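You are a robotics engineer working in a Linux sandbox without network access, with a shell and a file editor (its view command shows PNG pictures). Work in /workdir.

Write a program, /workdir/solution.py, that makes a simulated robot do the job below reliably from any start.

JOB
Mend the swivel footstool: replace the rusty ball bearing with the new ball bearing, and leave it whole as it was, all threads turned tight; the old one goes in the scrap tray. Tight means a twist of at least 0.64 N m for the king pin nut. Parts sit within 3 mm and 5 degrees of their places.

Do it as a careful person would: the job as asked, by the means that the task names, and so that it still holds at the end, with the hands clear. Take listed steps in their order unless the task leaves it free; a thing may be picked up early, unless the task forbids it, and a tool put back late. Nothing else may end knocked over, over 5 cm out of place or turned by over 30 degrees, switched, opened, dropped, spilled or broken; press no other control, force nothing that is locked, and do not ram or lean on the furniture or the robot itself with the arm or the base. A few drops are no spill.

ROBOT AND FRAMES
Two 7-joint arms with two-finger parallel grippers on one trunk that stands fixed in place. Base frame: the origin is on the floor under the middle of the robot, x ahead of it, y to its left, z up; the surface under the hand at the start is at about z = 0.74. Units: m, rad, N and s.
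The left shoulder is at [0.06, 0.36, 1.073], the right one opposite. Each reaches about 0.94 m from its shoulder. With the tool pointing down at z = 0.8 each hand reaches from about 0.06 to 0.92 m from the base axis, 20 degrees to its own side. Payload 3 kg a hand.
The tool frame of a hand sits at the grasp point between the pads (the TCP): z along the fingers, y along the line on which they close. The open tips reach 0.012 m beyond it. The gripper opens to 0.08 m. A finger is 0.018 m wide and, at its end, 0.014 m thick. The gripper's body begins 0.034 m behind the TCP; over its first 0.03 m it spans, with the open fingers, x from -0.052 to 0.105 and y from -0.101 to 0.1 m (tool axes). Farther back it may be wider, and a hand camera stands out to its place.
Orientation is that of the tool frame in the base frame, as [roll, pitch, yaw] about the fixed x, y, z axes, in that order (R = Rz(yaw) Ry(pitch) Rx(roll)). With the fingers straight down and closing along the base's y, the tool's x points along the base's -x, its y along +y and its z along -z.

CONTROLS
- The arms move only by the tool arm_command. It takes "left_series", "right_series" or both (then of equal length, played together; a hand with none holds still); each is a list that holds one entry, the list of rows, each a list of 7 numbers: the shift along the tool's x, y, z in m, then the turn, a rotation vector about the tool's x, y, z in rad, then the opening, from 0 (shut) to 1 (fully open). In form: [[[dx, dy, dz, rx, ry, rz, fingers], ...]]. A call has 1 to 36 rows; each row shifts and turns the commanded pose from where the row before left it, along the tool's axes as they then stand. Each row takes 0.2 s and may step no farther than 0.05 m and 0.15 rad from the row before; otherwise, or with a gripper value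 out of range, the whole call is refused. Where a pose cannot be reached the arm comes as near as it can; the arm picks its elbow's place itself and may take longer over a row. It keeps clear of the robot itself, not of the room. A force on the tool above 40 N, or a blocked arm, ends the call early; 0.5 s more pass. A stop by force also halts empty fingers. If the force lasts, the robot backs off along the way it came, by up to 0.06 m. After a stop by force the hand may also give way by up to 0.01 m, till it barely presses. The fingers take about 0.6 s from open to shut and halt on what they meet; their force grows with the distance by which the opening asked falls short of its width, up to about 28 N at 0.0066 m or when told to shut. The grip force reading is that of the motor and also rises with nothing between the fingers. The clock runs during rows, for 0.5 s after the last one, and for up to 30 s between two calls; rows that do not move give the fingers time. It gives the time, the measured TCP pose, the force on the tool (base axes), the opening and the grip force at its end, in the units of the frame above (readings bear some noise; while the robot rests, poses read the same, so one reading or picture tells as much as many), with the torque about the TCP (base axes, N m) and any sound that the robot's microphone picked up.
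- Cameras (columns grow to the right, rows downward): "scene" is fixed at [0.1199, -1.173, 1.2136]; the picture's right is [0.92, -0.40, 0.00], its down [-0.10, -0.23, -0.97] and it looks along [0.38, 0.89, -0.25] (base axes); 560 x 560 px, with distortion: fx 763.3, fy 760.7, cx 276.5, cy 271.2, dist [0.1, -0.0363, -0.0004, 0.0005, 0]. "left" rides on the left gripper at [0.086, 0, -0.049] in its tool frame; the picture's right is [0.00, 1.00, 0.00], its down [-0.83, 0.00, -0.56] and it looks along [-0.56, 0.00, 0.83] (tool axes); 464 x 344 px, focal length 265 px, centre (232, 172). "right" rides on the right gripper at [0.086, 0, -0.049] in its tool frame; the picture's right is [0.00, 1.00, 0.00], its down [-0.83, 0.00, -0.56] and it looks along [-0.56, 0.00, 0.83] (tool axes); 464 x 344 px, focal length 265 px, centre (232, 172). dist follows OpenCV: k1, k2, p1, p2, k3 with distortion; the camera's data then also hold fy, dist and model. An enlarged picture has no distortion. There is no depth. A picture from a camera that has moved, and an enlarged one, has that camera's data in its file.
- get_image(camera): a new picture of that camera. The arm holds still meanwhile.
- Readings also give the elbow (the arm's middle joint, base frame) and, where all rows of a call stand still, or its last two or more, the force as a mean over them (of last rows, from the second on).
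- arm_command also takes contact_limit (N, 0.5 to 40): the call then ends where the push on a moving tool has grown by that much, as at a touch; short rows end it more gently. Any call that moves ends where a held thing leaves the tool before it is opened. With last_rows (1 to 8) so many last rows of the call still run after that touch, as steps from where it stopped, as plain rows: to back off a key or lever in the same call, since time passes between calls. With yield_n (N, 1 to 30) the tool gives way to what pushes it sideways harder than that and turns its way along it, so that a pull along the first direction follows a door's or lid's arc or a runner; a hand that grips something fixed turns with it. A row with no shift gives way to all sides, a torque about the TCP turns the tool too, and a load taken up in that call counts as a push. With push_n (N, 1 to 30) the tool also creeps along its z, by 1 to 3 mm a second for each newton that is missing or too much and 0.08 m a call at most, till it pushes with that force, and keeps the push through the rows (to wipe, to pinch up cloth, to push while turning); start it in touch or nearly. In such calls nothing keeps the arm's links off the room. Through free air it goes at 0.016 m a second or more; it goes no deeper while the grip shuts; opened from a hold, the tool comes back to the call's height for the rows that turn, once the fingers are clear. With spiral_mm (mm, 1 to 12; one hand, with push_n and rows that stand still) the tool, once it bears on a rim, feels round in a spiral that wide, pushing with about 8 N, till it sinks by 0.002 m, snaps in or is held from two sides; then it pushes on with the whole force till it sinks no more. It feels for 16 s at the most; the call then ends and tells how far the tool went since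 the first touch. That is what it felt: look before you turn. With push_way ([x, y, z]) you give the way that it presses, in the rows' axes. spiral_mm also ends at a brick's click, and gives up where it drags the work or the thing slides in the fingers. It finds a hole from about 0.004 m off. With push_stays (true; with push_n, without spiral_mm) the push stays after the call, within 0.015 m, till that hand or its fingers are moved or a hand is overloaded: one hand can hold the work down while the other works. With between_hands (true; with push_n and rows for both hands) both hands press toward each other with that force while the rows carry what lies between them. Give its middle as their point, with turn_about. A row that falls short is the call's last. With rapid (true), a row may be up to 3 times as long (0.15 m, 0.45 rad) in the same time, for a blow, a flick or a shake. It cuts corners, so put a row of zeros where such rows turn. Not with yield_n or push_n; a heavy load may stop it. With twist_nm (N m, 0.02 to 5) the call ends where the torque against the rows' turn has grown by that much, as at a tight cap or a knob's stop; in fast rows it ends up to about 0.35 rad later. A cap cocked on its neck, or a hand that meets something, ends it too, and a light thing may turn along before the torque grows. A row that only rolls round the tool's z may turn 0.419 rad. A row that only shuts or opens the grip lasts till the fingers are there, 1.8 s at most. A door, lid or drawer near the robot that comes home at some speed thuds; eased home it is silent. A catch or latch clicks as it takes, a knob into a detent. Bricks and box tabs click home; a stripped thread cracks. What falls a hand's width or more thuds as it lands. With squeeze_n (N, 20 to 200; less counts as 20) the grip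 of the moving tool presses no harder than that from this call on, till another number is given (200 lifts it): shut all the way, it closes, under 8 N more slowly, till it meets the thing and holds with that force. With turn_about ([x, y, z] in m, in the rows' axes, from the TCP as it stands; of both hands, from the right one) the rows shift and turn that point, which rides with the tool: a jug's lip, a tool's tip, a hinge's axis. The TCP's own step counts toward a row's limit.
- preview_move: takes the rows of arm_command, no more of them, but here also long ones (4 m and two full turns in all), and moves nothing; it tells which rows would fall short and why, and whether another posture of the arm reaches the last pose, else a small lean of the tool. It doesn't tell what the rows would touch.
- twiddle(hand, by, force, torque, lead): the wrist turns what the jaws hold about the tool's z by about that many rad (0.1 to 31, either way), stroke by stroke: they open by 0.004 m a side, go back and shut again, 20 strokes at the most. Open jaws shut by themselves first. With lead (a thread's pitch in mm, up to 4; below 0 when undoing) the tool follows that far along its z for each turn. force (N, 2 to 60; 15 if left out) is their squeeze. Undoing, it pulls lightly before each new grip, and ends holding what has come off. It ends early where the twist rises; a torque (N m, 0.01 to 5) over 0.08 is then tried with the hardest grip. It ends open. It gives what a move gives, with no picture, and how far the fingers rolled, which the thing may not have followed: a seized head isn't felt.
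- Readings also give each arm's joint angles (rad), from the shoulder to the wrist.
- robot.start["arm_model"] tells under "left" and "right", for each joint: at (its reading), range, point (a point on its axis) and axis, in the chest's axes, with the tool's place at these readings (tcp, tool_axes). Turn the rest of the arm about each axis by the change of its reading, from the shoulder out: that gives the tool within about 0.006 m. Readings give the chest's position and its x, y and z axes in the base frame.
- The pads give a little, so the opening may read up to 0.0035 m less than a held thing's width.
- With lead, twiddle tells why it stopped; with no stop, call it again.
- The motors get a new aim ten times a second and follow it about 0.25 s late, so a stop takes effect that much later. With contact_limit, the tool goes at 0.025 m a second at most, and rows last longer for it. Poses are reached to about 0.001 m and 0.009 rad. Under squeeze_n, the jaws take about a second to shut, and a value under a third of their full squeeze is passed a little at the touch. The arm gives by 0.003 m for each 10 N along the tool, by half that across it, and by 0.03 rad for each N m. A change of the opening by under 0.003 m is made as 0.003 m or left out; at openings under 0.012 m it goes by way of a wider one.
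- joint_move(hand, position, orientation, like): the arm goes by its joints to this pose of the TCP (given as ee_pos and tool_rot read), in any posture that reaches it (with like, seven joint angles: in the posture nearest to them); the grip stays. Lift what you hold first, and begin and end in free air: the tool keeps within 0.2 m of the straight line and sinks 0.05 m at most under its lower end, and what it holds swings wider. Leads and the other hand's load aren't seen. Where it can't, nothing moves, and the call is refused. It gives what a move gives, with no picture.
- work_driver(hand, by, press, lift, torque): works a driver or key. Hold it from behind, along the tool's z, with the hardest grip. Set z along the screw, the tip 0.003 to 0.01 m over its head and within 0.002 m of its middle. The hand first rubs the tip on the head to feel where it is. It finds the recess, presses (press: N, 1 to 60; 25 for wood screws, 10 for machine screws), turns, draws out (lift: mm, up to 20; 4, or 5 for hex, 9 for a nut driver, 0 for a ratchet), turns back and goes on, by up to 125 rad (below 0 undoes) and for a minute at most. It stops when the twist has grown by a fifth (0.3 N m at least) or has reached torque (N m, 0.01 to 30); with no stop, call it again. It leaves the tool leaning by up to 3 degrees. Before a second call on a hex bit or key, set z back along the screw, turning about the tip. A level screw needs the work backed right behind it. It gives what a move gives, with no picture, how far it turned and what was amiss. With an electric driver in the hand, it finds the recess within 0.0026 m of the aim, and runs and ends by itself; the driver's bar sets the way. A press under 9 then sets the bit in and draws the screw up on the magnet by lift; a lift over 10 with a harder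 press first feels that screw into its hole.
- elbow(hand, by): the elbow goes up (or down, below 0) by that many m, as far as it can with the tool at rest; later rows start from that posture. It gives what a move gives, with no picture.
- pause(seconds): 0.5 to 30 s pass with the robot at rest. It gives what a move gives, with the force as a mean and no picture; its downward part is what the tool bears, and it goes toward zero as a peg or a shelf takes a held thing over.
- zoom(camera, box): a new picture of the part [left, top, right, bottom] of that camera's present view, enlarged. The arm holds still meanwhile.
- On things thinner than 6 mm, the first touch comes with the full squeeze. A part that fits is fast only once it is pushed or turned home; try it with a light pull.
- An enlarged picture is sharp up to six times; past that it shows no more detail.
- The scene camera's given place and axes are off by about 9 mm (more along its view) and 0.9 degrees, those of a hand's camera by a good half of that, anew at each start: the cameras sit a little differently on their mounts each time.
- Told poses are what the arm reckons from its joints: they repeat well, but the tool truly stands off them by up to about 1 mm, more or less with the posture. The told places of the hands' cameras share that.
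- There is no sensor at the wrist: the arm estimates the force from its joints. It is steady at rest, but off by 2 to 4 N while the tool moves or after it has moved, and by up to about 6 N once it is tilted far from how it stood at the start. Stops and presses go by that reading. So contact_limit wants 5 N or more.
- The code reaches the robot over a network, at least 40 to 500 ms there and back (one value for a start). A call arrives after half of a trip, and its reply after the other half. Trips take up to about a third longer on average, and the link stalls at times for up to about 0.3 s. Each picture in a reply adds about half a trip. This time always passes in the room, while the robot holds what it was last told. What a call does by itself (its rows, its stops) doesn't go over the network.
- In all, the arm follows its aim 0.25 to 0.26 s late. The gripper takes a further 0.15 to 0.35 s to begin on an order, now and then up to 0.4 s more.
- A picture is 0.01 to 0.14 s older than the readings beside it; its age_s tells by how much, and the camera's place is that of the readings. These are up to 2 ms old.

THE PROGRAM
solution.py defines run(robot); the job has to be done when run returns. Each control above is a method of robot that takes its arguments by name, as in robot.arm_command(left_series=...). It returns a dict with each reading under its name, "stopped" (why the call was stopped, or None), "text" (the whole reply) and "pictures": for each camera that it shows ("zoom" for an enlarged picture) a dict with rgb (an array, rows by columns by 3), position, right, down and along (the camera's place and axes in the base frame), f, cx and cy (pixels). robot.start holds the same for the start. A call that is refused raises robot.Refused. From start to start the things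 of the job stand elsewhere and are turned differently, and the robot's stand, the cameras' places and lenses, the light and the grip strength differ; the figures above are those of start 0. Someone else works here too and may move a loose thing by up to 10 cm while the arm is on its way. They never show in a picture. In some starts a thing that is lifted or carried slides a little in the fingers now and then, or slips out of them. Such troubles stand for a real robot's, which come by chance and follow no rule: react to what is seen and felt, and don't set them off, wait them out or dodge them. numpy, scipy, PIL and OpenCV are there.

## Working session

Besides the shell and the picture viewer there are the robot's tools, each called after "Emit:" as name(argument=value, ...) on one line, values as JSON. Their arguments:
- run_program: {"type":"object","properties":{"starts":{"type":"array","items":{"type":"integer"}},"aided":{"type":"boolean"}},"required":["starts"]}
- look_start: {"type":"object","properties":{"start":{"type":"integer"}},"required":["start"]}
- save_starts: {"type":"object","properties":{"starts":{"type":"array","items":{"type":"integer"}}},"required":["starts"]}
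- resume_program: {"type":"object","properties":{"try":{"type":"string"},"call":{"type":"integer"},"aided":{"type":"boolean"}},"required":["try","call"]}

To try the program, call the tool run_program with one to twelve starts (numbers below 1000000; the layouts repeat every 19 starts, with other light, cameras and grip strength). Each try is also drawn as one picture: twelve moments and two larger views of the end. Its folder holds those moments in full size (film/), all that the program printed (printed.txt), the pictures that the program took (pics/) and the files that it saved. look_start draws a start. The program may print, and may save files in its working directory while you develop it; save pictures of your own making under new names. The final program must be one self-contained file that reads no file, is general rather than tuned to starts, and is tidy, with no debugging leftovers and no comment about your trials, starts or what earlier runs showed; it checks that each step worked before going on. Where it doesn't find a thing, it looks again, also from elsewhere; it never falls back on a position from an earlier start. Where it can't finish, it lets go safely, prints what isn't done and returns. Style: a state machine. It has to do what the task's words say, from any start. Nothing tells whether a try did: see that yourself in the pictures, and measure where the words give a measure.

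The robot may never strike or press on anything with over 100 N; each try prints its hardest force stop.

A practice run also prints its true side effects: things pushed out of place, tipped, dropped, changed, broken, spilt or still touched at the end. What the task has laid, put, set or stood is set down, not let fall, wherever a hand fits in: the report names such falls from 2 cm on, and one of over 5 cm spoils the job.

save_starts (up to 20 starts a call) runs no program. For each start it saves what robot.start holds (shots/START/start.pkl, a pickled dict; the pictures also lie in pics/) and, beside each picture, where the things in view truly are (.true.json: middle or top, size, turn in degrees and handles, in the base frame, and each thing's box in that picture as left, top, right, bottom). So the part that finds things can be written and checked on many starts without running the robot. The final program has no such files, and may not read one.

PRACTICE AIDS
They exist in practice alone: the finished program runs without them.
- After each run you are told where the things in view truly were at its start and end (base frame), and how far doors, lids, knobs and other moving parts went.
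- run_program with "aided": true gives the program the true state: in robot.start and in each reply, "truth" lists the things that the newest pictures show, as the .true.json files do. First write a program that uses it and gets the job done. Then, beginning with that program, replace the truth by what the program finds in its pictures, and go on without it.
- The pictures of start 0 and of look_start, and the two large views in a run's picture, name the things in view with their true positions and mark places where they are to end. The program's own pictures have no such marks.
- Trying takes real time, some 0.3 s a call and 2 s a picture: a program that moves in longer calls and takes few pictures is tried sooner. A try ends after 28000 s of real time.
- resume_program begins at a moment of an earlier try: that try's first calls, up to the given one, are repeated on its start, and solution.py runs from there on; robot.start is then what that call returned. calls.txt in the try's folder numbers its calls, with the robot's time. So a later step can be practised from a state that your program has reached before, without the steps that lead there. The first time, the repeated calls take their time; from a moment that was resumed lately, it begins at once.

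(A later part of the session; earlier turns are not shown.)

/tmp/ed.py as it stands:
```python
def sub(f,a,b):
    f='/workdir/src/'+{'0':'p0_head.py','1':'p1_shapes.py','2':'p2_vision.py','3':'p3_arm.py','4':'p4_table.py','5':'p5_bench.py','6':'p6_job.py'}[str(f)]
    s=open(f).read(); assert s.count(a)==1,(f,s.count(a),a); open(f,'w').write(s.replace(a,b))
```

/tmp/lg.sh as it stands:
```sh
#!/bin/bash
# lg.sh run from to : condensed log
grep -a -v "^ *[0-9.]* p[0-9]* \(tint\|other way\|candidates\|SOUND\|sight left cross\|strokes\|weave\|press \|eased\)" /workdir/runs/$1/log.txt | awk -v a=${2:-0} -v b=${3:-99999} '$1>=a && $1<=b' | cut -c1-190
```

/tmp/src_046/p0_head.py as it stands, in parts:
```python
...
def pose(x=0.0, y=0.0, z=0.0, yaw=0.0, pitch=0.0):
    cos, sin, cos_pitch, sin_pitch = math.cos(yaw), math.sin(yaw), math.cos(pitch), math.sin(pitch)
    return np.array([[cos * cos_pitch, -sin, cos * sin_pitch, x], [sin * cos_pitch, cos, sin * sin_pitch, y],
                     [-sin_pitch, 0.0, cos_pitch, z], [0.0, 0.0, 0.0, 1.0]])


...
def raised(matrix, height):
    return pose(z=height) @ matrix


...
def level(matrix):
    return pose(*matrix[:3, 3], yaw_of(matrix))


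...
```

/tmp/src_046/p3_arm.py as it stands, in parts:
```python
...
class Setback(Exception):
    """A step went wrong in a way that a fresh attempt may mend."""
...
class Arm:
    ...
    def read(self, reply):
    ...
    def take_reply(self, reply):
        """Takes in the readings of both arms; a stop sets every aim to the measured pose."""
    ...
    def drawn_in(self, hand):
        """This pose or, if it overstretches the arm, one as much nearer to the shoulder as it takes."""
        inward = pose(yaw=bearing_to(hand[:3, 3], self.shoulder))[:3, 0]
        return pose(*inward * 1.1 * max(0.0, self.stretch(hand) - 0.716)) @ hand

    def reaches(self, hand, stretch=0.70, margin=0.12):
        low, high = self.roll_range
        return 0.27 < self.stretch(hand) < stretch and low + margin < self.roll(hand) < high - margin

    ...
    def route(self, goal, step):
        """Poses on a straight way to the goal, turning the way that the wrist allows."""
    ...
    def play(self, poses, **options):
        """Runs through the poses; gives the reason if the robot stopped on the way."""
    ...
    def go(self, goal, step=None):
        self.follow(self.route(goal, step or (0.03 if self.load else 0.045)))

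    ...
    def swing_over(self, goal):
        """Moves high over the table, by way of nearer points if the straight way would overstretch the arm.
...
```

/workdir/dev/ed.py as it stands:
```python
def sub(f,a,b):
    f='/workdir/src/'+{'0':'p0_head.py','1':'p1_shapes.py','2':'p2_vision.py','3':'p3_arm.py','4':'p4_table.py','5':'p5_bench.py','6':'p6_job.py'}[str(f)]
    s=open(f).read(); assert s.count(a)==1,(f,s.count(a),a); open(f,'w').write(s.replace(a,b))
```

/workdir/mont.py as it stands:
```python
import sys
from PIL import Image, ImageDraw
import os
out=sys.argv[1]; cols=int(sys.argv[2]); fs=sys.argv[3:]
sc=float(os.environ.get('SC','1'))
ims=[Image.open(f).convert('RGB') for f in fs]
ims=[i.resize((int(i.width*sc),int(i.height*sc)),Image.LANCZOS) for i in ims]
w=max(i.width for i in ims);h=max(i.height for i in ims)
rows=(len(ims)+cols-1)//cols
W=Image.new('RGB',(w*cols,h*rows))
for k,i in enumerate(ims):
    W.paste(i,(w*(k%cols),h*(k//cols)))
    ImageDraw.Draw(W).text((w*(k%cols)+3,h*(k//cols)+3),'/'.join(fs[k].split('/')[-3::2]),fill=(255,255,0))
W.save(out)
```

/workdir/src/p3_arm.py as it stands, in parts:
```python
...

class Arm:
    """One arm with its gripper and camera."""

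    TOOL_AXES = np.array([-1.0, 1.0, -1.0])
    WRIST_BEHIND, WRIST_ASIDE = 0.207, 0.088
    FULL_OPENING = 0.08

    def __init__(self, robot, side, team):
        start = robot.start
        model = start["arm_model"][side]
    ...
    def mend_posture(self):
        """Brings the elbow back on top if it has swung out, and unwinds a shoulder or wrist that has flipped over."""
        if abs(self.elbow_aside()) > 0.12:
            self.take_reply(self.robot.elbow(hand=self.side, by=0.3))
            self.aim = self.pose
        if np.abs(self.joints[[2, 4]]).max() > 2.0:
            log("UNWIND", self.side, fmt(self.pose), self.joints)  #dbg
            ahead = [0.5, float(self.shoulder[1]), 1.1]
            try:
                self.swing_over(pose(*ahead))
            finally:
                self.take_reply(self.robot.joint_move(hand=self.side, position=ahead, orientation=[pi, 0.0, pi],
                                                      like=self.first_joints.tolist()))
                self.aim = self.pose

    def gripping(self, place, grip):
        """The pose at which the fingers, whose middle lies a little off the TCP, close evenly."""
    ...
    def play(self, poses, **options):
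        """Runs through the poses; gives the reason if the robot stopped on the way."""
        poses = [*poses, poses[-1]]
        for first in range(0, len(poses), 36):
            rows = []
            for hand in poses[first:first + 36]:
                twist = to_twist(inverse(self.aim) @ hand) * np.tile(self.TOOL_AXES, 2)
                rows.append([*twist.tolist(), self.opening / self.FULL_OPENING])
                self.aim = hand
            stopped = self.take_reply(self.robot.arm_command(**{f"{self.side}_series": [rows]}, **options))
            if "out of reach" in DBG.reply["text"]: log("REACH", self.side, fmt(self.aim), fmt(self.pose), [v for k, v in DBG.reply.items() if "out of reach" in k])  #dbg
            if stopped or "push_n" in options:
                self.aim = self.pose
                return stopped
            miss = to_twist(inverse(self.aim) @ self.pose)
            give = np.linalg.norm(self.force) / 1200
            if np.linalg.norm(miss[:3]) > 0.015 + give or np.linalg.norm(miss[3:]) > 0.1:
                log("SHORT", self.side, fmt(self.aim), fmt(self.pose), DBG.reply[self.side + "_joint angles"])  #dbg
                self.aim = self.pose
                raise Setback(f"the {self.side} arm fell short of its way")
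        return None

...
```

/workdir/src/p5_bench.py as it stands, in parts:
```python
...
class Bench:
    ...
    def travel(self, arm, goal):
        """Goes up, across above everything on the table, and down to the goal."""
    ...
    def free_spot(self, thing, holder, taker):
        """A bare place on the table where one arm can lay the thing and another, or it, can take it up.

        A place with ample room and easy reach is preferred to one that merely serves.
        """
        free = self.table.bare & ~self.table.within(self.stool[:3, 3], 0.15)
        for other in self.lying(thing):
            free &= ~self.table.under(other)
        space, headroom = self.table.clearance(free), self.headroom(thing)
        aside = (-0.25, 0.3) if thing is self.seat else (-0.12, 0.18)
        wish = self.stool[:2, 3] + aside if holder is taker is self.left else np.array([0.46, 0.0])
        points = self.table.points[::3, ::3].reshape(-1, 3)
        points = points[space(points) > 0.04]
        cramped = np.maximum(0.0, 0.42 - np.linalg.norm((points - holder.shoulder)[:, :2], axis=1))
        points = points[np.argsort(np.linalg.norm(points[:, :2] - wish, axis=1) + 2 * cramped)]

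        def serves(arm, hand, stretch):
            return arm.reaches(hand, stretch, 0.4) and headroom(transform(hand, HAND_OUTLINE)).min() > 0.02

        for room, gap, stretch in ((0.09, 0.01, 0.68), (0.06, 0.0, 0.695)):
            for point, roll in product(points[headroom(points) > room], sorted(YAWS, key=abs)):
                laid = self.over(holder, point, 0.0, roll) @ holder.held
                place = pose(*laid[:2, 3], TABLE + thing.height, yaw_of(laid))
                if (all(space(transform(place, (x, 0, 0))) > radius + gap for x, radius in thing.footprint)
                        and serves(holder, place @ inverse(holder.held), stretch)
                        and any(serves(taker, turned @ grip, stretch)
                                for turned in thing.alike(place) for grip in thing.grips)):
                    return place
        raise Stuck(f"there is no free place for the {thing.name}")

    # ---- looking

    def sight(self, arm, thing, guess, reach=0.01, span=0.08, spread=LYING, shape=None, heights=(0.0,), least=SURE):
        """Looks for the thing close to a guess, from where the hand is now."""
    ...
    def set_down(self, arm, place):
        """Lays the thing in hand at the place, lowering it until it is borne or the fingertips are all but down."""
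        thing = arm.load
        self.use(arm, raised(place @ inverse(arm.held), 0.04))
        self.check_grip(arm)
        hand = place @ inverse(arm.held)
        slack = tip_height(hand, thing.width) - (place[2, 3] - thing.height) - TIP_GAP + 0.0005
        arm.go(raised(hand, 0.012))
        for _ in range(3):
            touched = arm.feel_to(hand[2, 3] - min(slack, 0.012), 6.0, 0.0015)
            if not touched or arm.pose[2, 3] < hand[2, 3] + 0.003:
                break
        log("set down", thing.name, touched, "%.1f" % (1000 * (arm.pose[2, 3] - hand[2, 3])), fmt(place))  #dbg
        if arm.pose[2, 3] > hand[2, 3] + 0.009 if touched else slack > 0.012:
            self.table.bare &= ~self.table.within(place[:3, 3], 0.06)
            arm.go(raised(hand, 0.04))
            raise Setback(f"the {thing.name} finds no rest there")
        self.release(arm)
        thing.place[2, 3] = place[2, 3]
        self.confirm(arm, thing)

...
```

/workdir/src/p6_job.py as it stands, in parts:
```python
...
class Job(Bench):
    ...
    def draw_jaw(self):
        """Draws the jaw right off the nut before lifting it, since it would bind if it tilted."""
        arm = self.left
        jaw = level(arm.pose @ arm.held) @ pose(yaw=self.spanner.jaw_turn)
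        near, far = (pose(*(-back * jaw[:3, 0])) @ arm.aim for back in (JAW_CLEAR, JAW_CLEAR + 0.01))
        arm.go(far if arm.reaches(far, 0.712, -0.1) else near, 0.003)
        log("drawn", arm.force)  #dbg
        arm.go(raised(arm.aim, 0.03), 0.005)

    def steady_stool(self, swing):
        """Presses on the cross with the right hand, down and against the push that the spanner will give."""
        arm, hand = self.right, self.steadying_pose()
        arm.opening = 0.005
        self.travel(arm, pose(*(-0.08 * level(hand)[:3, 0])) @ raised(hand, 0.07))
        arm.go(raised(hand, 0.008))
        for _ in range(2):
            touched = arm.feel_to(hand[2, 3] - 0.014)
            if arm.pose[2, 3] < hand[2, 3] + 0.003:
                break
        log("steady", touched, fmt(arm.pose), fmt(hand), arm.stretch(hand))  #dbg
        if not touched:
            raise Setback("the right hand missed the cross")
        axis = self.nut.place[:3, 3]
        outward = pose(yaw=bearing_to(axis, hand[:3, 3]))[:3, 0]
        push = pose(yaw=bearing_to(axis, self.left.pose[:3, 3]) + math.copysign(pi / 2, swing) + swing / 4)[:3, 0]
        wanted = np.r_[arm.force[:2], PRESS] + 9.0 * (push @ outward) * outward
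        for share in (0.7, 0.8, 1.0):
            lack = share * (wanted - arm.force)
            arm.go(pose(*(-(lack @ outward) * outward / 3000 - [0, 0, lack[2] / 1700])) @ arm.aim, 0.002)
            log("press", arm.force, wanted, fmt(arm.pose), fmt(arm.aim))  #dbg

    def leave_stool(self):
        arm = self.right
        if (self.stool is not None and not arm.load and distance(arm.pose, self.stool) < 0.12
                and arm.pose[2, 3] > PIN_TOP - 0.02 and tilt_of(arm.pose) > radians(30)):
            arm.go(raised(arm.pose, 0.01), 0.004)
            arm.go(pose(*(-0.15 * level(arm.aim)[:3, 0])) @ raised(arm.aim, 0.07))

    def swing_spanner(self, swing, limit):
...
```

```bash
cd /workdir && grep -a "JOINTS\|ELBOW\|steady\|STATE" runs/046_start76/log.txt | awk '$1>200 && $1<1140' | cut -c1-170 | head -80; echo; /tmp/lg.sh 046_start72 245 275; echo; grep -a "" runs/046_start78/log.txt | awk '$1>280 && $1<312' | cut -c1-220
```

```text
 214.8 p46 STATE loosen_nut call 142 real 354 rss 116
 248.3 p50 JOINTS right (467.5 47.4 960.7|45.2° t38.0) [ 0.83  0.15 -0.07  2.51 -0.14 -0.18  0.12]
 249.7 p50 JOINTS right (524.8 104.4 898.7|44.5° t37.9) [ 0.8   0.47 -0.04  2.21 -0.13 -0.21  0.13]
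 251.9 p50 JOINTS right (524.8 104.5 889.5|44.5° t38.0) [ 0.81  0.5  -0.04  2.21 -0.13 -0.23  0.13]
 251.9 p50 steady True (524.8 104.5 889.5|44.5° t38.0) (524.6 104.0 891.2|45.0° t38.0) 0.4657215346559258
 254.1 p50 JOINTS right (524.4 104.0 887.4|44.6° t38.9) [ 0.81  0.51 -0.05  2.21 -0.12 -0.26  0.13]
 255.7 p50 JOINTS right (524.3 103.9 887.1|44.6° t39.4) [ 0.82  0.51 -0.06  2.21 -0.12 -0.27  0.13]
 256.9 p50 JOINTS right (524.2 103.9 887.0|44.6° t39.7) [ 0.82  0.51 -0.06  2.21 -0.12 -0.28  0.13]
 280.6 p51 JOINTS right (524.4 103.4 896.2|44.5° t39.7) [ 0.83  0.49 -0.07  2.22 -0.12 -0.26  0.12]
 282.2 p51 JOINTS right (417.6 -2.3 965.8|44.5° t39.7) [ 0.96 -0.01 -0.16  2.75  0.04 -0.29 -0.03]
 282.2 p51 STATE unscrew_nut call 187 real 500 rss 116
 361.4 p55 STATE unscrew_nut call 211 real 598 rss 116
 437.5 p57 STATE unscrew_nut call 221 real 723 rss 116
 517.0 p59 JOINTS left (399.2 274.2 761.4|46.1° t0.5) [ 0.33  0.3  -0.02  2.82  0.22  0.01  0.89]
 519.0 p59 JOINTS left (399.5 274.0 753.3|46.1° t0.5) [ 0.31  0.34 -0.    2.81  0.22 -0.02  0.89]
 520.6 p59 JOINTS left (399.5 274.1 753.3|46.1° t0.5) [ 0.31  0.34 -0.    2.81  0.22 -0.02  0.89]
 522.0 p59 JOINTS left (399.5 274.0 773.1|46.1° t0.5) [ 0.36  0.25 -0.06  2.83  0.21  0.05  0.9 ]
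 523.0 p60 STATE strip_pin call 239 real 857 rss 116
 553.1 p63 STATE strip_pin call 257 real 895 rss 116
 581.8 p66 STATE strip_pin call 275 real 927 rss 116
 596.9 p67 STATE scrap_bearing call 283 real 942 rss 116
 636.6 p70 STATE recover call 307 real 988 rss 116
 638.2 p72 STATE tidy call 310 real 992 rss 116
 638.2 p72 STATE scrap_bearing call 310 real 992 rss 116
 666.8 p76 STATE scrap_bearing call 331 real 1039 rss 116
 666.8 p76 STATE stack_pin call 331 real 1039 rss 116
 705.3 p80 STATE stack_pin call 353 real 1092 rss 116
 725.0 p81 STATE recover call 364 real 1109 rss 116
 727.8 p83 STATE tidy call 368 real 1113 rss 116
 727.8 p83 STATE stack_pin call 368 real 1113 rss 116
 768.7 p87 STATE stack_pin call 394 real 1166 rss 116
 809.4 p91 STATE stack_pin call 422 real 1214 rss 116
 809.4 p91 STATE start_nut call 422 real 1214 rss 116
 814.6 p92 JOINTS left (400.5 274.1 767.1|45.7° t0.1) [ 0.34  0.28 -0.04  2.82  0.21  0.04  0.89]
 815.6 p92 JOINTS left (400.7 274.1 768.1|45.7° t0.1) [ 0.34  0.27 -0.04  2.82  0.21  0.05  0.89]
 819.0 p92 JOINTS left (401.7 274.6 754.2|45.7° t0.1) [ 0.31  0.33 -0.01  2.8   0.22  0.01  0.88]
 820.6 p92 JOINTS left (401.7 274.6 754.2|45.7° t0.1) [ 0.31  0.33 -0.01  2.8   0.22  0.01  0.88]
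 833.0 p94 STATE recover call 437 real 1244 rss 116
 842.0 p96 STATE tidy call 444 real 1253 rss 116
 842.0 p96 STATE start_nut call 444 real 1253 rss 116
 842.0 p96 STATE run_nut_down call 444 real 1253 rss 116
 910.9 p98 STATE run_nut_down call 454 real 1380 rss 116
 979.0 p100 STATE run_nut_down call 464 real 1515 rss 116
1000.0 p102 STATE run_nut_down call 474 real 1544 rss 116
1026.3 p104 STATE tighten_nut call 483 real 1594 rss 116
1042.5 p106 STATE tighten_nut call 494 real 1613 rss 116
1096.8 p110 JOINTS right (464.4 44.6 960.8|45.0° t37.7) [ 0.87  0.17 -0.27  2.4  -1.1  -0.16  0.98]
1097.8 p110 JOINTS right (463.9 45.6 961.1|45.1° t38.3) [ 0.99  0.18 -0.4   2.39 -1.13 -0.19  1.02]
1099.2 p110 JOINTS right (519.8 101.6 897.9|45.2° t37.9) [ 0.91  0.5  -0.29  2.1  -1.06 -0.22  1.02]
1101.3 p110 JOINTS right (519.6 101.9 889.2|45.2° t38.1) [ 0.97  0.53 -0.36  2.1  -1.02 -0.26  1.01]
1101.3 p110 steady True (519.6 101.9 889.2|45.2° t38.1) (520.3 102.0 891.1|45.1° t38.0) 0.461301980620157
1103.5 p110 JOINTS right (519.5 101.6 887.2|45.3° t38.4) [ 1.    0.55 -0.4   2.1  -1.   -0.28  1.  ]
1104.8 p110 JOINTS right (519.4 101.5 886.9|45.2° t38.8) [ 1.03  0.55 -0.43  2.1  -0.98 -0.3   1.  ]
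1105.8 p110 JOINTS right (519.4 101.5 886.8|45.2° t38.9) [ 1.03  0.56 -0.43  2.11 -0.98 -0.31  1.  ]
1124.6 p111 JOINTS right (518.9 102.5 896.4|45.4° t38.6) [ 0.97  0.52 -0.36  2.11 -1.01 -0.26  1.  ]
1126.8 p111 JOINTS right (413.1 -3.9 966.9|45.4° t38.6) [ 2.45  0.1  -1.82  2.7  -0.69 -0.27  0.6 ]
1129.0 p111 JOINTS right (420.8 -145.4 993.1|31.9° t27.5) [ 2.24  0.38 -2.01  2.47 -2.14 -0.57  2.08]
1129.0 p111 STATE recover call 547 real 1799 rss 116
1129.0 p111 STATE tidy call 547 real 1799 rss 116
1129.0 p111 STATE tighten_nut call 547 real 1799 rss 116
1129.0 p111 STATE tighten_nut call 547 real 1799 rss 116
1131.1 p112 JOINTS right (421.7 -148.0 993.1|32.0° t27.5) [ 2.24  0.38 -2.01  2.47 -2.15 -0.57  2.07]
1135.7 p112 STATE recover call 551 real 1808 rss 116
1135.7 p112 STATE tidy call 551 real 1808 rss 116
1135.7 p112 STATE tighten_nut call 551 real 1808 rss 116
1135.7 p112 STATE tighten_nut call 551 real 1808 rss 116

 256.1 p45 sight left spanner (402.3 -50.3 746.9|-137.3° t0.5) q0.95 off [0.8 1.8 0.5] TRUE(468 12 745 -136.0° tilt 1)
 262.2 p45 lowered False -0.4 tips 1.1
 263.7 p45 left STOP stopped in row 1 (left hand): the force on the tool passed its limit at 40 N (the readings are from after the stop); the commanded pose is now the mea (461.5 6.3 752.8|4
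 263.7 p45 closed on spanner 0.0172 34.9 (-81.8 -1.2 -7.0|179.9° t0.2) [ 0. -1.  1.]
 266.6 p45 STATE loosen_nut call 138 real 356 rss 116
 269.0 p46 grip spanner (-82.4 -2.6 -5.2|179.6° t1.1) q0.91 slide [-0.4 -1.8  0. ] 1.2° w 0.0172 TRUE(468 11 930 -136.0° tilt 1)

 282.4 p54 steady True (721.2 120.1 890.4|36.2° t38.1) (721.0 120.3 891.8|36.0° t38.0) 0.6244108856244057
 284.8 p54 JOINTS right (720.7 120.0 888.2|36.2° t38.6) [ 0.56  0.87  0.06  1.51 -0.19  0.1   0.14]
 284.8 p54 press [-5.3 -4.7 15.9] [-1.71 -0.83 34.  ] (720.7 120.0 888.2|36.2° t38.6) (722.1 120.8 875.6|36.2° t38.1)
 286.6 p54 JOINTS right (720.6 120.0 887.7|36.2° t39.2) [ 0.57  0.87  0.05  1.51 -0.19  0.08  0.14]
 286.6 p54 press [-5.6 -4.8 28. ] [-1.71 -0.83 34.  ] (720.6 120.0 887.7|36.2° t39.2) (721.0 119.9 867.1|36.2° t38.1)
 287.8 p54 JOINTS right (720.6 120.1 887.5|36.2° t39.7) [ 0.57  0.87  0.05  1.51 -0.19  0.07  0.14]
 287.8 p54 press [-0.9 -1.5 31.1] [-1.71 -0.83 34.  ] (720.6 120.1 887.5|36.2° t39.7) (719.5 118.8 863.5|36.2° t38.1)
 303.3 p54 twists [0.   0.96 1.56 1.46 1.29 1.22 0.86 0.95 0.54 0.33 0.35 0.41 0.44 0.32 0.52] to 45.0° right [-0.8 -2.6 30.7] widths [0.  0.2 0.2 0.4 0.2 0.2 0.2 0.  0.  0.  0.  0.  0.  0. ]
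 304.3 p54 eased 0.0172 [ 2.5 -1.7 -1.1] [ 0.14  0.37 -0.02]
 304.3 p55 grip spanner (-81.6 -1.8 -5.6|178.4° t1.8) q0.94 slide [-0.1 -0.1  0. ] 0.4° w 0.0172 TRUE(767 258 883 -80.0° tilt 2)
 304.3 p55 slid [-1.15  0.84]
 306.3 p55 left STOP stopped in row 6 (right hand): the force on the tool passed its limit at 40 N (the readings are from after the stop); the commanded pose is now the me (765.2 254.3 892.1|100.0° t1.6) [-2.3 -2.1 -3. ]
 306.3 p55 SETBACK the left arm was stopped: stopped in row 6 (right hand): the force on the tool passed its limit at 40 N (the readings are from after the stop); the commanded pose is now the measured one 
 306.3 p55 STATE recover call 203 real 514 rss 116
 307.7 p55 JOINTS right (721.6 120.4 896.2|36.5° t39.6) [ 0.56  0.85  0.06  1.52 -0.19  0.08  0.14]
 309.3 p55 JOINTS right (601.1 31.6 967.0|36.3° t39.8) [ 0.57  0.35  0.02  2.2  -0.21 -0.1   0.17]
 309.3 p55 STATE tidy call 205 real 522 rss 116
 309.3 p55 STATE loosen_nut call 205 real 522 rss 116
 309.3 p55 STATE loosen_nut call 205 real 522 rss 116
 310.5 p56 grip spanner (-81.9 -2.7 -5.3|179.4° t1.9) q0.91 slide [-0.3  0.4 -0. ] 0.6° w 0.0172 TRUE(764 262 929 -79.0° tilt 2)
 310.5 p56 strokes [(19, 45)] failed 1
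```

```bash
cd /workdir && grep -a "" runs/046_start78/log.txt | awk '$1>825 && $1<1010' | grep -av "JOINTS" | cut -c1-200 | head -90
```

```text
 827.7 p93 grip new bearing (0.0 0.2 -3.3|-0.0° t0.3) q1.00 slide [-0.6  0.5  2. ] -0.4° w 0.0487 TRUE(786 167 942 6.0° tilt 0)
 827.7 p94 sight left king pin (786.3 168.8 885.9|4.5° t0.0) q0.87 off [0.5 0.7 0. ] TRUE(785 168 812 -19.0° tilt 0)
 837.8 p94 inserted True [-0.5  0.4  0.4] [ 0.2 -1.   1.4]
 842.0 p95 sight left new bearing (786.2 169.1 859.3|-14.5° t0.4) q0.83 off [ 0.4 -0.1  0. ] TRUE(786 168 853 6.0° tilt 0)
 842.0 p95 tint new bearing 0.34 -0.95
 842.0 p95 STATE stack_pin call 427 real 1318 rss 116
 848.4 p96 sight left ring (485.8 254.3 748.9|77.1° t0.0) q0.04 off [-4.5 -5.9 -0.1] TRUE(512 314 745 39.0° tilt 0)
 848.4 p96 SETBACK the ring is not where it was 
 848.4 p96 STATE recover call 431 real 1324 rss 116
 859.3 p97 candidates ring [('(522.0 329.1 753.3|-0.0° t1.3)', 0.93), ('(522.0 329.1 753.3|-0.0° t1.3)', 0.93)]
 859.3 p98 sight left ring (522.8 329.7 751.5|-0.0° t0.6) q0.89 off [ 0.7  0.6 -1.8] TRUE(520 331 744 39.0° tilt 0)
 859.3 p98 tint ring 0.12 -0.12
 862.4 p99 sight left ring (522.0 329.9 751.4|-0.0° t0.5) q0.84 off [-0.8  0.2 -0.1] TRUE(520 331 744 39.0° tilt 0)
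 862.4 p99 tint ring 0.10 -0.12
 862.4 p99 both views (522.1 329.5 752.6|4.1° t0.5) [0.89 0.26] low 3.3
 865.3 p99 candidates ring []
 865.3 p99 candidates ring [('(522.0 329.1 753.4|-0.1° t2.2)', 0.92), ('(522.0 329.1 753.4|-0.0° t2.2)', 0.92)]
 865.3 p100 sight left ring (509.9 323.9 776.2|0.5° t5.0) q0.32 off [-12.1  -5.2  22.8] TRUE(520 331 744 39.0° tilt 0)
 865.3 p101 sight left ring (500.5 401.4 755.0|82.5° t33.3) q0.10 off [ 1.5  1.9 -2. ] TRUE(520 331 744 39.0° tilt 0)
 865.3 p102 sight left ring (501.6 384.6 780.7|108.6° t62.1) q0.00 off [ 2.6 -1.3 -2.1] TRUE(520 331 744 39.0° tilt 0)
 872.9 p103 candidates ring [('(523.4 329.2 745.2|-0.0° t1.3)', 0.73), ('(523.4 329.2 745.2|-0.0° t1.2)', 0.73)]
 872.9 p104 sight left ring (521.8 331.4 751.3|0.0° t0.7) q0.74 off [-1.5  2.3  6.1] TRUE(520 331 744 39.0° tilt 0)
 872.9 p104 tint ring 0.09 -0.13
 875.0 p105 sight left ring (522.6 331.1 751.1|0.0° t0.7) q0.90 off [ 0.8 -0.4 -0.1] TRUE(520 331 744 39.0° tilt 0)
 875.0 p105 tint ring 0.10 -0.12
 875.0 p105 both views (522.7 331.0 749.8|0.0° t1.2) [0.38 0.68] low 0.2
 875.0 p105 STATE tidy call 453 real 1360 rss 116
 875.0 p105 STATE stack_pin call 453 real 1360 rss 116
 882.0 p106 sight left ring (520.6 331.3 751.0|-75.0° t0.3) q0.40 off [-2.1  0.2  2. ] TRUE(520 331 744 39.0° tilt 0)
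 882.0 p106 SETBACK the ring is not where it was 
 882.0 p106 STATE recover call 458 real 1372 rss 116
 893.7 p107 candidates ring [('(521.7 332.7 752.7|-0.0° t0.5)', 0.63), ('(521.6 332.8 752.9|-0.0° t0.5)', 0.61)]
 893.7 p108 sight left ring (521.7 331.7 751.3|-0.0° t0.5) q0.64 off [ 0.1 -1.  -1.3] TRUE(520 331 744 39.0° tilt 0)
 893.7 p108 candidates ring []
 893.7 p108 candidates ring [('(522.1 329.1 746.2|103.7° t58.7)', 0.68), ('(521.7 332.6 752.4|-0.0° t1.1)', 0.61)]
 893.7 p109 sight left ring (522.2 330.3 747.5|105.6° t55.9) q0.44 off [0.  1.2 1.3] TRUE(520 331 744 39.0° tilt 0)
 893.7 p110 sight left ring (495.9 396.3 816.9|-77.8° t54.8) q0.00 off [-0.3  4.7 12.2] TRUE(520 331 744 39.0° tilt 0)
 893.7 p111 sight left ring (551.4 494.9 762.4|-80.3° t39.3) q0.14 off [-1.7 -0.7  7.3] TRUE(520 331 744 39.0° tilt 0)
 903.6 p112 candidates ring [('(523.2 329.8 751.2|0.0° t0.5)', 0.95), ('(523.2 329.7 751.3|0.0° t0.6)', 0.95)]
 903.6 p113 sight left ring (523.3 330.2 750.4|0.0° t0.5) q0.92 off [ 0.1  0.4 -0.8] TRUE(520 331 744 39.0° tilt 0)
 903.6 p113 tint ring 0.12 -0.12
 906.9 p114 sight left ring (521.8 329.9 751.6|-0.0° t0.4) q0.83 off [-1.5 -0.2  1.2] TRUE(520 331 744 39.0° tilt 0)
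 906.9 p114 tint ring 0.09 -0.12
 906.9 p114 both views (523.2 330.0 750.7|1.0° t0.5) [0.92 0.18] low 1.5
 910.1 p114 candidates ring []
 910.1 p114 candidates ring [('(523.1 329.4 752.0|-0.1° t1.1)', 0.96), ('(523.1 329.4 752.0|0.1° t1.1)', 0.95)]
 910.1 p115 sight left ring (523.2 330.0 750.0|-0.0° t0.5) q0.93 off [ 0.1  0.6 -2. ] TRUE(520 331 744 39.0° tilt 0)
 910.1 p115 tint ring 0.12 -0.12
 920.6 p116 sight left ring (520.8 329.4 751.3|-0.0° t0.4) q0.76 off [-2.5 -0.6  1.3] TRUE(520 331 744 39.0° tilt 0)
 920.6 p116 tint ring 0.10 -0.13
 920.6 p116 both views (523.1 329.6 751.0|2.7° t0.5) [0.95 0.04] low 1.8
 926.0 p117 sight left ring (679.0 203.4 748.9|87.7° t32.0) q0.18 off [ 0.7  1.  -3.4] TRUE(520 331 744 39.0° tilt 0)
 926.0 p118 sight left ring (687.8 210.5 764.1|93.6° t39.2) q0.18 off [ 2.   1.3 -5.5] TRUE(520 331 744 39.0° tilt 0)
 928.6 p119 candidates ring [('(522.0 331.6 747.6|-0.0° t1.2)', 0.94), ('(683.0 337.2 764.0|-0.1° t0.2)', 0.15)]
 928.6 p120 sight left ring (522.4 331.9 749.9|0.0° t0.1) q0.88 off [0.5 0.2 2.3] TRUE(520 331 744 39.0° tilt 0)
 928.6 p120 tint ring 0.10 -0.12
 937.0 p121 sight left ring (518.8 330.7 751.2|0.0° t0.5) q0.75 off [-3.7 -1.2  1.3] TRUE(520 331 744 39.0° tilt 0)
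 937.0 p121 tint ring 0.10 -0.13
 937.0 p121 both views (519.2 331.0 749.2|-2.4° t12.0) [0.1  0.41] low -5.4
 943.8 p121 candidates ring []
 943.8 p121 candidates ring [('(521.8 331.5 746.1|-0.0° t4.8)', 0.96), ('(521.7 331.6 745.3|89.9° t5.7)', 0.96)]
 943.8 p122 sight left ring (522.6 331.8 749.7|0.0° t0.1) q0.86 off [0.8 0.3 3.6] TRUE(520 331 744 39.0° tilt 0)
 943.8 p122 tint ring 0.10 -0.12
 954.3 p123 sight left ring (519.2 329.5 751.5|0.0° t0.4) q0.72 off [-3.5 -2.3  1.8] TRUE(520 331 744 39.0° tilt 0)
 954.3 p123 tint ring 0.10 -0.13
 954.3 p123 both views (519.5 329.5 748.3|0.6° t9.0) [0.1  0.42] low -5.0
 960.3 p124 sight left ring (752.7 49.6 746.0|4.4° t44.7) q0.18 off [-1.8  3.7  2.6] TRUE(520 331 744 39.0° tilt 0)
 960.3 p125 sight left ring (815.0 280.3 738.2|-56.4° t39.8) q0.12 off [ 1.7 -1.1 -4.5] TRUE(520 331 744 39.0° tilt 0)
 963.6 p126 candidates ring [('(524.2 330.1 746.0|-0.0° t1.5)', 0.96), ('(524.2 330.1 746.0|-0.0° t1.5)', 0.96)]
 963.6 p127 sight left ring (523.0 330.8 750.8|-0.0° t1.0) q0.88 off [-1.1  0.7  4.8] TRUE(520 331 744 39.0° tilt 0)
 963.6 p127 tint ring 0.10 -0.12
 966.0 p128 sight left ring (523.1 332.3 751.5|-0.0° t0.7) q0.90 off [0.1 1.4 0.7] TRUE(520 331 744 39.0° tilt 0)
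 966.0 p128 tint ring 0.11 -0.12
 966.0 p128 both views (521.5 331.4 758.5|6.3° t0.3) [0.31 0.31] low 9.4
 968.0 p128 candidates ring []
 968.0 p128 candidates ring [('(524.0 330.2 745.7|75.1° t5.8)', 0.95), ('(523.6 330.5 746.2|110.9° t19.9)', 0.92)]
 968.0 p129 sight left ring (522.6 330.8 751.5|75.1° t0.7) q0.88 off [-1.4  0.6  5.8] TRUE(520 331 744 39.0° tilt 0)
 968.0 p129 tint ring 0.10 -0.12
 975.7 p130 sight left ring (522.8 331.9 751.4|75.1° t0.6) q0.91 off [ 0.2  1.1 -0.1] TRUE(520 331 744 39.0° tilt 0)
 975.7 p130 tint ring 0.11 -0.12
 975.7 p130 both views (521.5 331.2 757.2|84.5° t0.5) [0.5  0.35] low 8.0
 978.8 p131 sight left ring (562.8 446.9 765.0|-101.5° t72.2) q0.14 off [ 2.4  0.8 -5.4] TRUE(520 331 744 39.0° tilt 0)
 978.8 p132 sight left ring (537.2 443.8 759.3|91.1° t52.1) q0.14 off [-0.2 -0.5 -0.3] TRUE(520 331 744 39.0° tilt 0)
 982.0 p133 candidates ring [('(521.4 332.9 745.0|-0.0° t1.6)', 0.96), ('(766.9 462.1 736.9|0.1° t0.6)', 0.19)]
 982.0 p134 sight left ring (522.6 332.4 749.6|0.1° t0.1) q0.88 off [ 1.1 -0.5  4.6] TRUE(520 331 744 39.0° tilt 0)
 982.0 p134 tint ring 0.11 -0.12
 990.1 p135 sight left ring (518.1 331.7 751.1|0.2° t0.7) q0.82 off [-4.5 -0.6  1.6] TRUE(520 331 744 39.0° tilt 0)
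 990.1 p135 tint ring 0.10 -0.13
 990.1 p135 both views (518.1 331.7 751.2|2.2° t0.6) [0.06 0.82] low 1.9
 999.0 p135 candidates ring []
```

```bash
cd /workdir && /tmp/lg.sh 046_start77 690 735; echo; /tmp/lg.sh 046_start64 745 800; echo; /tmp/lg.sh 046_start73 835 870; echo;  /tmp/lg.sh 046_start71 560 625
```

```text
 694.0 p83 sight right rusty bearing (714.2 -120.8 752.1|0.1° t0.4) q0.99 off [ 1.5  0.3 -0.6] TRUE(713 -121 749 -56.0° tilt 0)
 694.0 p83 both views (714.5 -121.6 749.3|0.0° t3.2) [0.38 0.66] low -1.1
 694.0 p83 STATE tidy call 330 real 1104 rss 144
 694.0 p83 STATE scrap_bearing call 330 real 1104 rss 144
 694.0 p83 STATE stack_pin call 330 real 1104 rss 144
 705.3 p84 sight left new bearing (742.7 9.3 750.4|-0.0° t0.1) q0.99 off [ 4.6 -5.8  1.4] TRUE(743 10 745 -92.0° tilt 0)
 711.0 p84 lowered True 8.9 tips 10.4
 712.1 p84 SETBACK the fingers came down on top of the new bearing 
 712.1 p84 STATE recover call 340 real 1119 rss 144
 715.5 p84 STATE tidy call 342 real 1121 rss 144
 715.5 p84 STATE stack_pin call 342 real 1121 rss 144
 720.4 p85 sight left new bearing (757.6 18.1 750.3|-30.0° t0.3) q0.05 off [14.8  8.8  1.3] TRUE(724 59 745 -93.0° tilt 0)
 720.4 p85 SETBACK the new bearing is not where it was 
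 720.4 p85 STATE recover call 346 real 1126 rss 144
 728.6 p87 sight left new bearing (725.5 60.2 750.6|0.0° t0.3) q1.00 off [ 0.  -0.  -0.6] TRUE(724 59 745 -93.0° tilt 0)
 728.6 p87 STATE tidy call 353 real 1134 rss 144
 728.6 p87 STATE stack_pin call 353 real 1134 rss 144
 732.9 p88 sight left new bearing (723.8 59.2 750.1|0.0° t0.1) q0.99 off [-1.8 -1.   1.1] TRUE(724 59 745 -93.0° tilt 0)

 745.2 p80 sight left new bearing (585.4 172.4 858.6|-20.0° t0.2) q0.83 off [ 0.2 -0.1  0.1] TRUE(586 173 853 -108.0° tilt 0)
 745.2 p80 STATE stack_pin call 349 real 1142 rss 156
 750.6 p81 sight left ring (385.2 79.7 750.7|-25.3° t0.1) q0.89 off [-0.1  0.1  1.7] TRUE(385 79 744 -45.0° tilt 0)
 761.3 p81 lowered False 0.9 tips 2.2
 763.8 p81 closed on ring 0.0 16.6 (0.0 -0.0 -5.5|-0.1° t0.4) [ 0.7 -1.3  0. ]
 767.0 p81 SETBACK the fingers missed the ring 
 767.0 p81 STATE recover call 363 real 1161 rss 156
 770.5 p81 STATE tidy call 365 real 1163 rss 156
 770.5 p81 STATE stack_pin call 365 real 1163 rss 156
 775.4 p82 sight left ring (372.9 76.4 749.4|4.7° t0.0) q0.02 off [-12.3  -3.3   0.4] TRUE(371 -7 744 -45.0° tilt 0)
 775.4 p82 SETBACK the ring is not where it was 
 775.4 p82 STATE recover call 369 real 1168 rss 156
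 784.0 p84 sight left ring (473.6 521.8 765.4|144.3° t46.7) q0.10 off [-2.5 -4.8  7.1] TRUE(371 -7 744 -45.0° tilt 0)
 784.0 p85 sight left ring (365.4 104.8 881.2|-29.8° t18.1) q0.25 off [-0.3  2.5  2.8] TRUE(371 -7 744 -45.0° tilt 0)
 793.2 p87 sight right ring (372.7 -7.8 749.5|-0.0° t0.6) q0.89 off [-0.2  0.1 -1. ] TRUE(371 -7 744 -45.0° tilt 0)
 793.2 p87 STATE tidy call 381 real 1190 rss 156
 793.2 p87 STATE stack_pin call 381 real 1190 rss 156

 843.4 p82 lowered False -0.5 tips 1.0
 845.5 p82 closed on cross 0.0 33.2 (0.2 0.1 -5.1|-44.9° t0.2) [ 1.6  0.3 -0.2]
 849.1 p82 SETBACK the fingers missed the cross 
 849.1 p82 STATE recover call 366 real 1236 rss 148
 852.9 p82 STATE tidy call 368 real 1239 rss 148
 852.9 p82 STATE stack_pin call 368 real 1239 rss 148
 859.2 p83 SETBACK the cross is not where it was 
 859.2 p83 STATE recover call 372 real 1245 rss 148

 562.2 p64 SETBACK the ring slipped out of the fingers 
 562.2 p64 STATE recover call 260 real 944 rss 117
 564.8 p66 sight left ring (488.5 141.0 750.3|-0.0° t0.1) q1.00 off [-0.1  0.   0.9] TRUE(488 142 744 -71.0° tilt 0)
 564.8 p66 STATE tidy call 264 real 948 rss 117
 564.8 p66 STATE strip_pin call 264 real 948 rss 117
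 568.3 p67 sight left rusty bearing (684.0 154.6 857.9|-17.0° t0.0) q0.82 off [-0.7  1.   1. ] TRUE(684 154 853 -59.0° tilt 0)
 573.8 p67 lowered False -0.6 tips 109.2
 575.4 p67 closed on rusty bearing 0.0478 41.8 (-0.2 0.7 -3.6|0.1° t0.3) [ 0.2 -0.2  0.3]
 579.4 p67 STATE scrap_bearing call 272 real 963 rss 117
 584.8 p68 grip rusty bearing (-0.7 0.0 -3.7|0.2° t0.3) q1.00 slide [-0.5 -0.6 -0.1] 0.3° w 0.0478 TRUE(460 6 784 -86.0° tilt 0)
 588.3 p68 set down rusty bearing True 1.2 (460.3 5.6 749.0|-41.5° t0.0)
 592.2 p69 sight left rusty bearing (461.3 6.1 749.7|-41.7° t0.0) q1.00 off [0.2 0.1 0.7] TRUE(462 6 745 -86.0° tilt 0)
 602.1 p70 sight right rusty bearing (448.3 1.2 749.0|48.3° t0.0) q0.03 off [-13.   -4.9  -0. ] TRUE(414 41 745 -86.0° tilt 0)
 602.1 p70 SETBACK the rusty bearing is not where it was 
 602.1 p70 STATE recover call 287 real 990 rss 117
 615.7 p72 sight left rusty bearing (414.2 40.8 749.7|0.0° t0.3) q1.00 off [-1.1  0.2  4.2] TRUE(414 41 745 -86.0° tilt 0)
 615.7 p72 STATE tidy call 296 real 1003 rss 117
 615.7 p72 STATE scrap_bearing call 296 real 1003 rss 117
 625.0 p73 sight right rusty bearing (414.4 41.3 749.4|45.0° t0.1) q1.00 off [0.2 0.5 0.4] TRUE(414 41 745 -86.0° tilt 0)
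```

```bash
cd /workdir && grep -a "" runs/046_start78/log.txt | awk '$1>=999 && $1<1140' | grep -av "JOINTS\|tint" | cut -c1-170 | tail -32; cat pic.py; python3 pic.py 046_start78 3 98 99 100 101 107 108
```

```text
1022.0 p146 sight right ring (728.8 21.9 811.8|-31.1° t64.7) q0.20 off [-1.8 -6.3  1.2] TRUE(520 331 744 39.0° tilt 0)
1034.9 p147 candidates ring [('(523.8 328.3 745.8|-0.0° t1.4)', 0.74), ('(524.2 327.6 744.2|0.1° t1.6)', 0.66)]
1034.9 p148 sight left ring (522.2 330.4 751.5|-0.0° t0.7) q0.73 off [-1.5  2.1  5.7] TRUE(520 331 744 39.0° tilt 0)
1037.0 p149 sight left ring (522.9 330.7 750.9|0.0° t0.8) q0.92 off [ 0.6  0.3 -0.6] TRUE(520 331 744 39.0° tilt 0)
1037.0 p149 both views (522.5 330.7 751.8|2.1° t0.9) [0.44 0.86] low 2.3
1037.0 p149 STATE tidy call 565 real 1583 rss 116
1037.0 p149 STATE stack_pin call 565 real 1583 rss 116
1043.8 p150 sight left ring (520.5 331.5 751.1|61.3° t0.4) q0.97 off [-2.   0.8  2.1] TRUE(520 331 744 39.0° tilt 0)
1048.6 p150 lowered False 1.1 tips 2.6
1050.2 p150 closed on ring 0.0552 32.0 (-0.6 1.2 -5.7|-0.1° t0.1) [-1.  -2.2  0.4]
1058.9 p151 grip ring (-0.4 0.1 -3.8|-0.1° t0.5) q1.00 slide [ 0.3 -1.   1.9] 0.4° w 0.055 TRUE(786 167 942 -37.0° tilt 1)
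1058.9 p152 sight left king pin (786.6 168.7 885.9|-5.3° t0.0) q0.94 off [ 0.3 -0.1  0. ] TRUE(785 168 812 -19.0° tilt 0)
1069.2 p152 inserted True [ 0.4  0.  17.9] [-1.6 -0.6  0.1]
1070.7 p152 inserted True [ 0.   0.2 17.2] [-4.8 -1.4  0.4]
1073.0 p152 inserted True [-0.7  0.2  7. ] [-5.1 -2.2  3. ]
1074.8 p152 inserted True [0.  0.2 0.3] [-6.7 -2.3  1.3]
1079.4 p153 sight left ring (786.3 169.0 869.3|-14.9° t0.5) q0.90 off [-0.3  0.1  0.1] TRUE(786 168 862 -35.0° tilt 0)
1079.4 p153 STATE stack_pin call 594 real 1643 rss 116
1084.9 p154 sight left cross (759.4 529.8 750.0|178.2° t0.3) q0.92 off [ 0.3 -0.5  2. ] TRUE(759 529 744 179.0° tilt 0)
1089.6 p154 lowered False 0.7 tips 2.3
1091.6 p154 closed on cross 0.0514 32.0 (0.3 -0.0 -6.3|-45.2° t0.0) [-2.5 -2.2  5.6]
1101.6 p155 grip cross (-0.2 0.2 -9.4|-45.3° t0.4) q0.95 slide [-0.6  0.2 -3.1] -0.3° w 0.0512 TRUE(786 168 937 -51.0° tilt 0)
1101.6 p156 sight left king pin (786.3 168.6 885.9|-3.9° t0.0) q0.93 off [-0.2 -0.1  0. ] TRUE(785 168 812 -19.0° tilt 0)
1107.8 p156 inserted True [0.  0.1 0.1] [-1.7 -1.1 -5.6]
1112.1 p157 sight left cross (787.1 168.8 877.4|-52.1° t0.5) q0.93 off [0.7 0.  0.4] TRUE(786 168 871 -52.0° tilt 0)
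1112.1 p157 STATE stack_pin call 613 real 1682 rss 116
1112.1 p157 STATE start_nut call 613 real 1682 rss 116
1117.0 p158 sight left nut (595.2 260.0 748.9|49.1° t0.4) q0.96 off [-0.1 -0.2  0.7] TRUE(594 259 744 -11.0° tilt 0)
1122.5 p158 lowered False -0.5 tips 1.0
1124.1 p158 closed on nut 0.0164 32.0 (0.1 0.8 -4.9|-29.9° t0.1) [-1.5 -1.1  0.2]
1132.2 p159 grip nut (-0.3 0.1 -3.9|-30.0° t0.3) q0.92 slide [-0.5 -0.7  1. ] -0.3° w 0.0164 TRUE(787 168 941 1.0° tilt 1)
1132.2 p160 sight left king pin (785.6 169.9 885.9|-4.2° t0.0) q0.96 off [-0.8  1.3  0. ] TRUE(785 168 812 -19.0° tilt 0)
import sys,glob,subprocess,os
d=glob.glob('runs/'+sys.argv[1]+'*')[0]
fs=sorted([f for f in glob.glob(d+'/pics/*.png') if '/000_' not in f],key=lambda f:int(os.path.basename(f).split('_')[0]))
cols=int(sys.argv[2]); sel=[]
for a in sys.argv[3:]:
    if '-' in a: x,y=map(int,a.split('-')); sel+=list(range(x,y+1))
    else: sel.append(int(a))
print(len(fs),[(n,os.path.basename(fs[n-1])) for n in sel])
subprocess.run(['python3','mont.py','/tmp/a.png',str(cols)]+[fs[n-1] for n in sel])
212 [(98, '480_zoom.png'), (99, '487_left.png'), (100, '488_zoom.png'), (101, '492_zoom.png'), (107, '503_zoom.png'), (108, '508_zoom.png')]
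```

View /tmp/a.png

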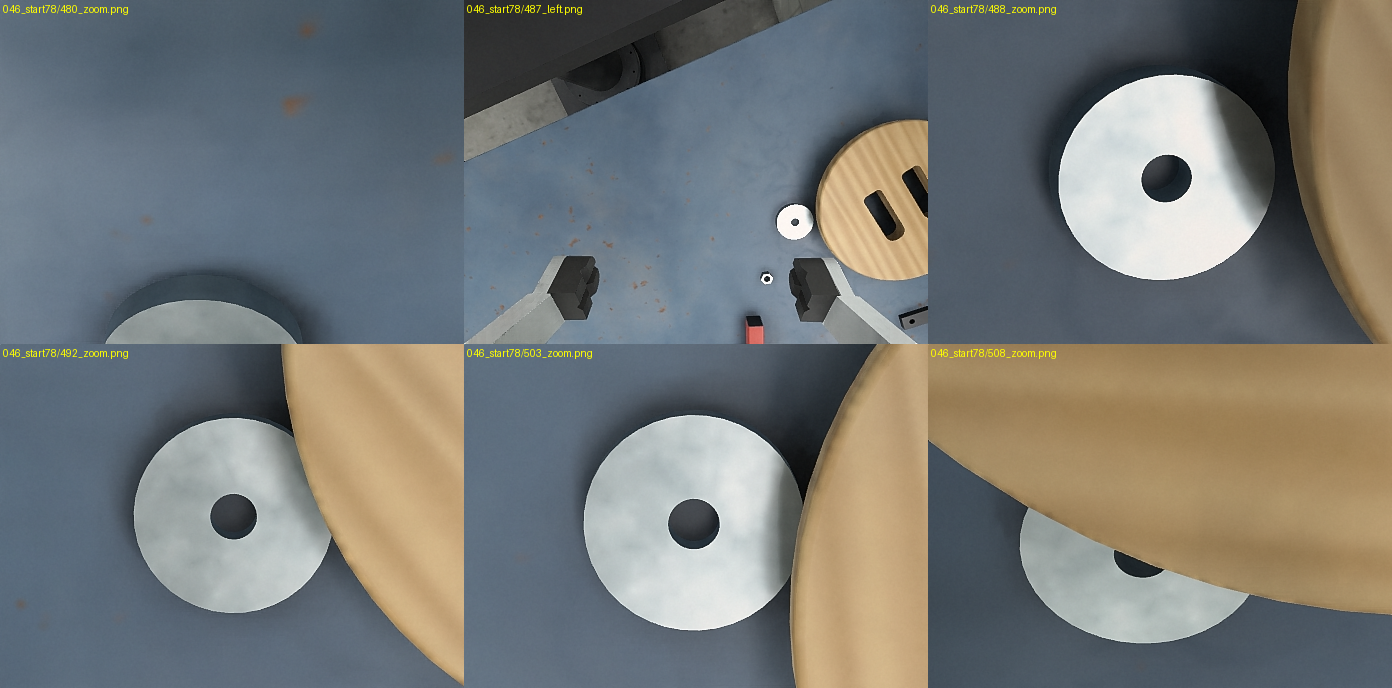

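```bash
cd /workdir && python3 - <<'E'
exec(open('dev/ed.py').read())
sub(3,'''class Arm:
''','''class Short(Setback):
    """An arm has not got to where it was sent."""


class Arm:
''')
sub(3,'''            try:
                self.swing_over(pose(*ahead))
            finally:
                self.take_reply(self.robot.joint_move(hand=self.side, position=ahead, orientation=[pi, 0.0, pi],
                                                      like=self.first_joints.tolist()))
                self.aim = self.pose
''','''            with suppress(Short):
                self.swing_over(pose(*ahead))
            self.take_reply(self.robot.joint_move(hand=self.side, position=ahead, orientation=[pi, 0.0, pi],
                                                  like=self.first_joints.tolist()))
            self.aim = self.pose
''')
sub(3,'raise Setback(f"the {self.side} arm fell short of its way")','raise Short(f"the {self.side} arm fell short of its way")')
sub(5,'''                return place
        self.travel(arm, start)
''','''                return place
            apart = np.linalg.norm((first.place - second.place)[:3, 2:], axis=0)
            if min(first.quality, second.quality) > 0.7 and (apart < (0.1, 0.007)).all():
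                return second.place
        self.travel(arm, start)
''')
sub(6,'''        arm.go(far if arm.reaches(far, 0.712, -0.1) else near, 0.003)
''','''        for _ in range(3):
            if not arm.play(arm.route(far if arm.reaches(far, 0.712, -0.1) else near, 0.003)):
                break
''')
sub(6,'''    def steady_stool(self, swing):
''','''    def stand_off(self, hand):
        """Where the right hand stands upright, clear of the left one, before and after it presses at this pose."""
        return self.right.drawn_in(level(hand) @ pose(-0.15, z=0.07))

    def steady_stool(self, swing):
''')
sub(6,'''        self.travel(arm, pose(*(-0.08 * level(hand)[:3, 0])) @ raised(hand, 0.07))
        arm.go(raised(hand, 0.008))
''','''        self.travel(arm, self.stand_off(hand))
        arm.go(raised(hand, 0.008), 0.025)
''')
sub(6,'''            arm.go(pose(*(-0.15 * level(arm.aim)[:3, 0])) @ raised(arm.aim, 0.07))
''','''            arm.go(self.stand_off(arm.aim), 0.025)
''')
E
cat resume.sh; grep -a "STATE" runs/046_start76/log.txt | sed -n '24,40p'; ls runs/046_start76/state_*
```

```text
#!/bin/bash
# ./resume.sh run call [stop_state] [extra]
cd /workdir
d=$(ls -d /workdir/runs/$1*); echo "RESUME='$d/state_$2.pkl'; CALL0=$2; STOP_AT='$3'" > /tmp/res.py
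[ -n "$4" ] && cat $4 >> /tmp/res.py
./build.sh /tmp/res.py
 768.7 p87 STATE stack_pin call 394 real 1166 rss 116
 809.4 p91 STATE stack_pin call 422 real 1214 rss 116
 809.4 p91 STATE start_nut call 422 real 1214 rss 116
 833.0 p94 STATE recover call 437 real 1244 rss 116
 842.0 p96 STATE tidy call 444 real 1253 rss 116
 842.0 p96 STATE start_nut call 444 real 1253 rss 116
 842.0 p96 STATE run_nut_down call 444 real 1253 rss 116
 910.9 p98 STATE run_nut_down call 454 real 1380 rss 116
 979.0 p100 STATE run_nut_down call 464 real 1515 rss 116
1000.0 p102 STATE run_nut_down call 474 real 1544 rss 116
1026.3 p104 STATE tighten_nut call 483 real 1594 rss 116
1042.5 p106 STATE tighten_nut call 494 real 1613 rss 116
1129.0 p111 STATE recover call 547 real 1799 rss 116
1129.0 p111 STATE tidy call 547 real 1799 rss 116
1129.0 p111 STATE tighten_nut call 547 real 1799 rss 116
1129.0 p111 STATE tighten_nut call 547 real 1799 rss 116
1135.7 p112 STATE recover call 551 real 1808 rss 116
runs/046_start76/state_107.pkl
runs/046_start76/state_142.pkl
runs/046_start76/state_187.pkl
runs/046_start76/state_211.pkl
runs/046_start76/state_221.pkl
runs/046_start76/state_239.pkl
runs/046_start76/state_257.pkl
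runs/046_start76/state_275.pkl
runs/046_start76/state_283.pkl
runs/046_start76/state_307.pkl
runs/046_start76/state_310.pkl
runs/046_start76/state_331.pkl
runs/046_start76/state_353.pkl
runs/046_start76/state_36.pkl
runs/046_start76/state_364.pkl
runs/046_start76/state_368.pkl
runs/046_start76/state_394.pkl
runs/046_start76/state_4.pkl
runs/046_start76/state_422.pkl
runs/046_start76/state_437.pkl
runs/046_start76/state_444.pkl
runs/046_start76/state_454.pkl
runs/046_start76/state_464.pkl
runs/046_start76/state_474.pkl
runs/046_start76/state_48.pkl
runs/046_start76/state_483.pkl
runs/046_start76/state_494.pkl
runs/046_start76/state_547.pkl
runs/046_start76/state_551.pkl
runs/046_start76/state_589.pkl
runs/046_start76/state_593.pkl
runs/046_start76/state_637.pkl
runs/046_start76/state_64.pkl
runs/046_start76/state_668.pkl
runs/046_start76/state_701.pkl
runs/046_start76/state_706.pkl
runs/046_start76/state_83.pkl
```

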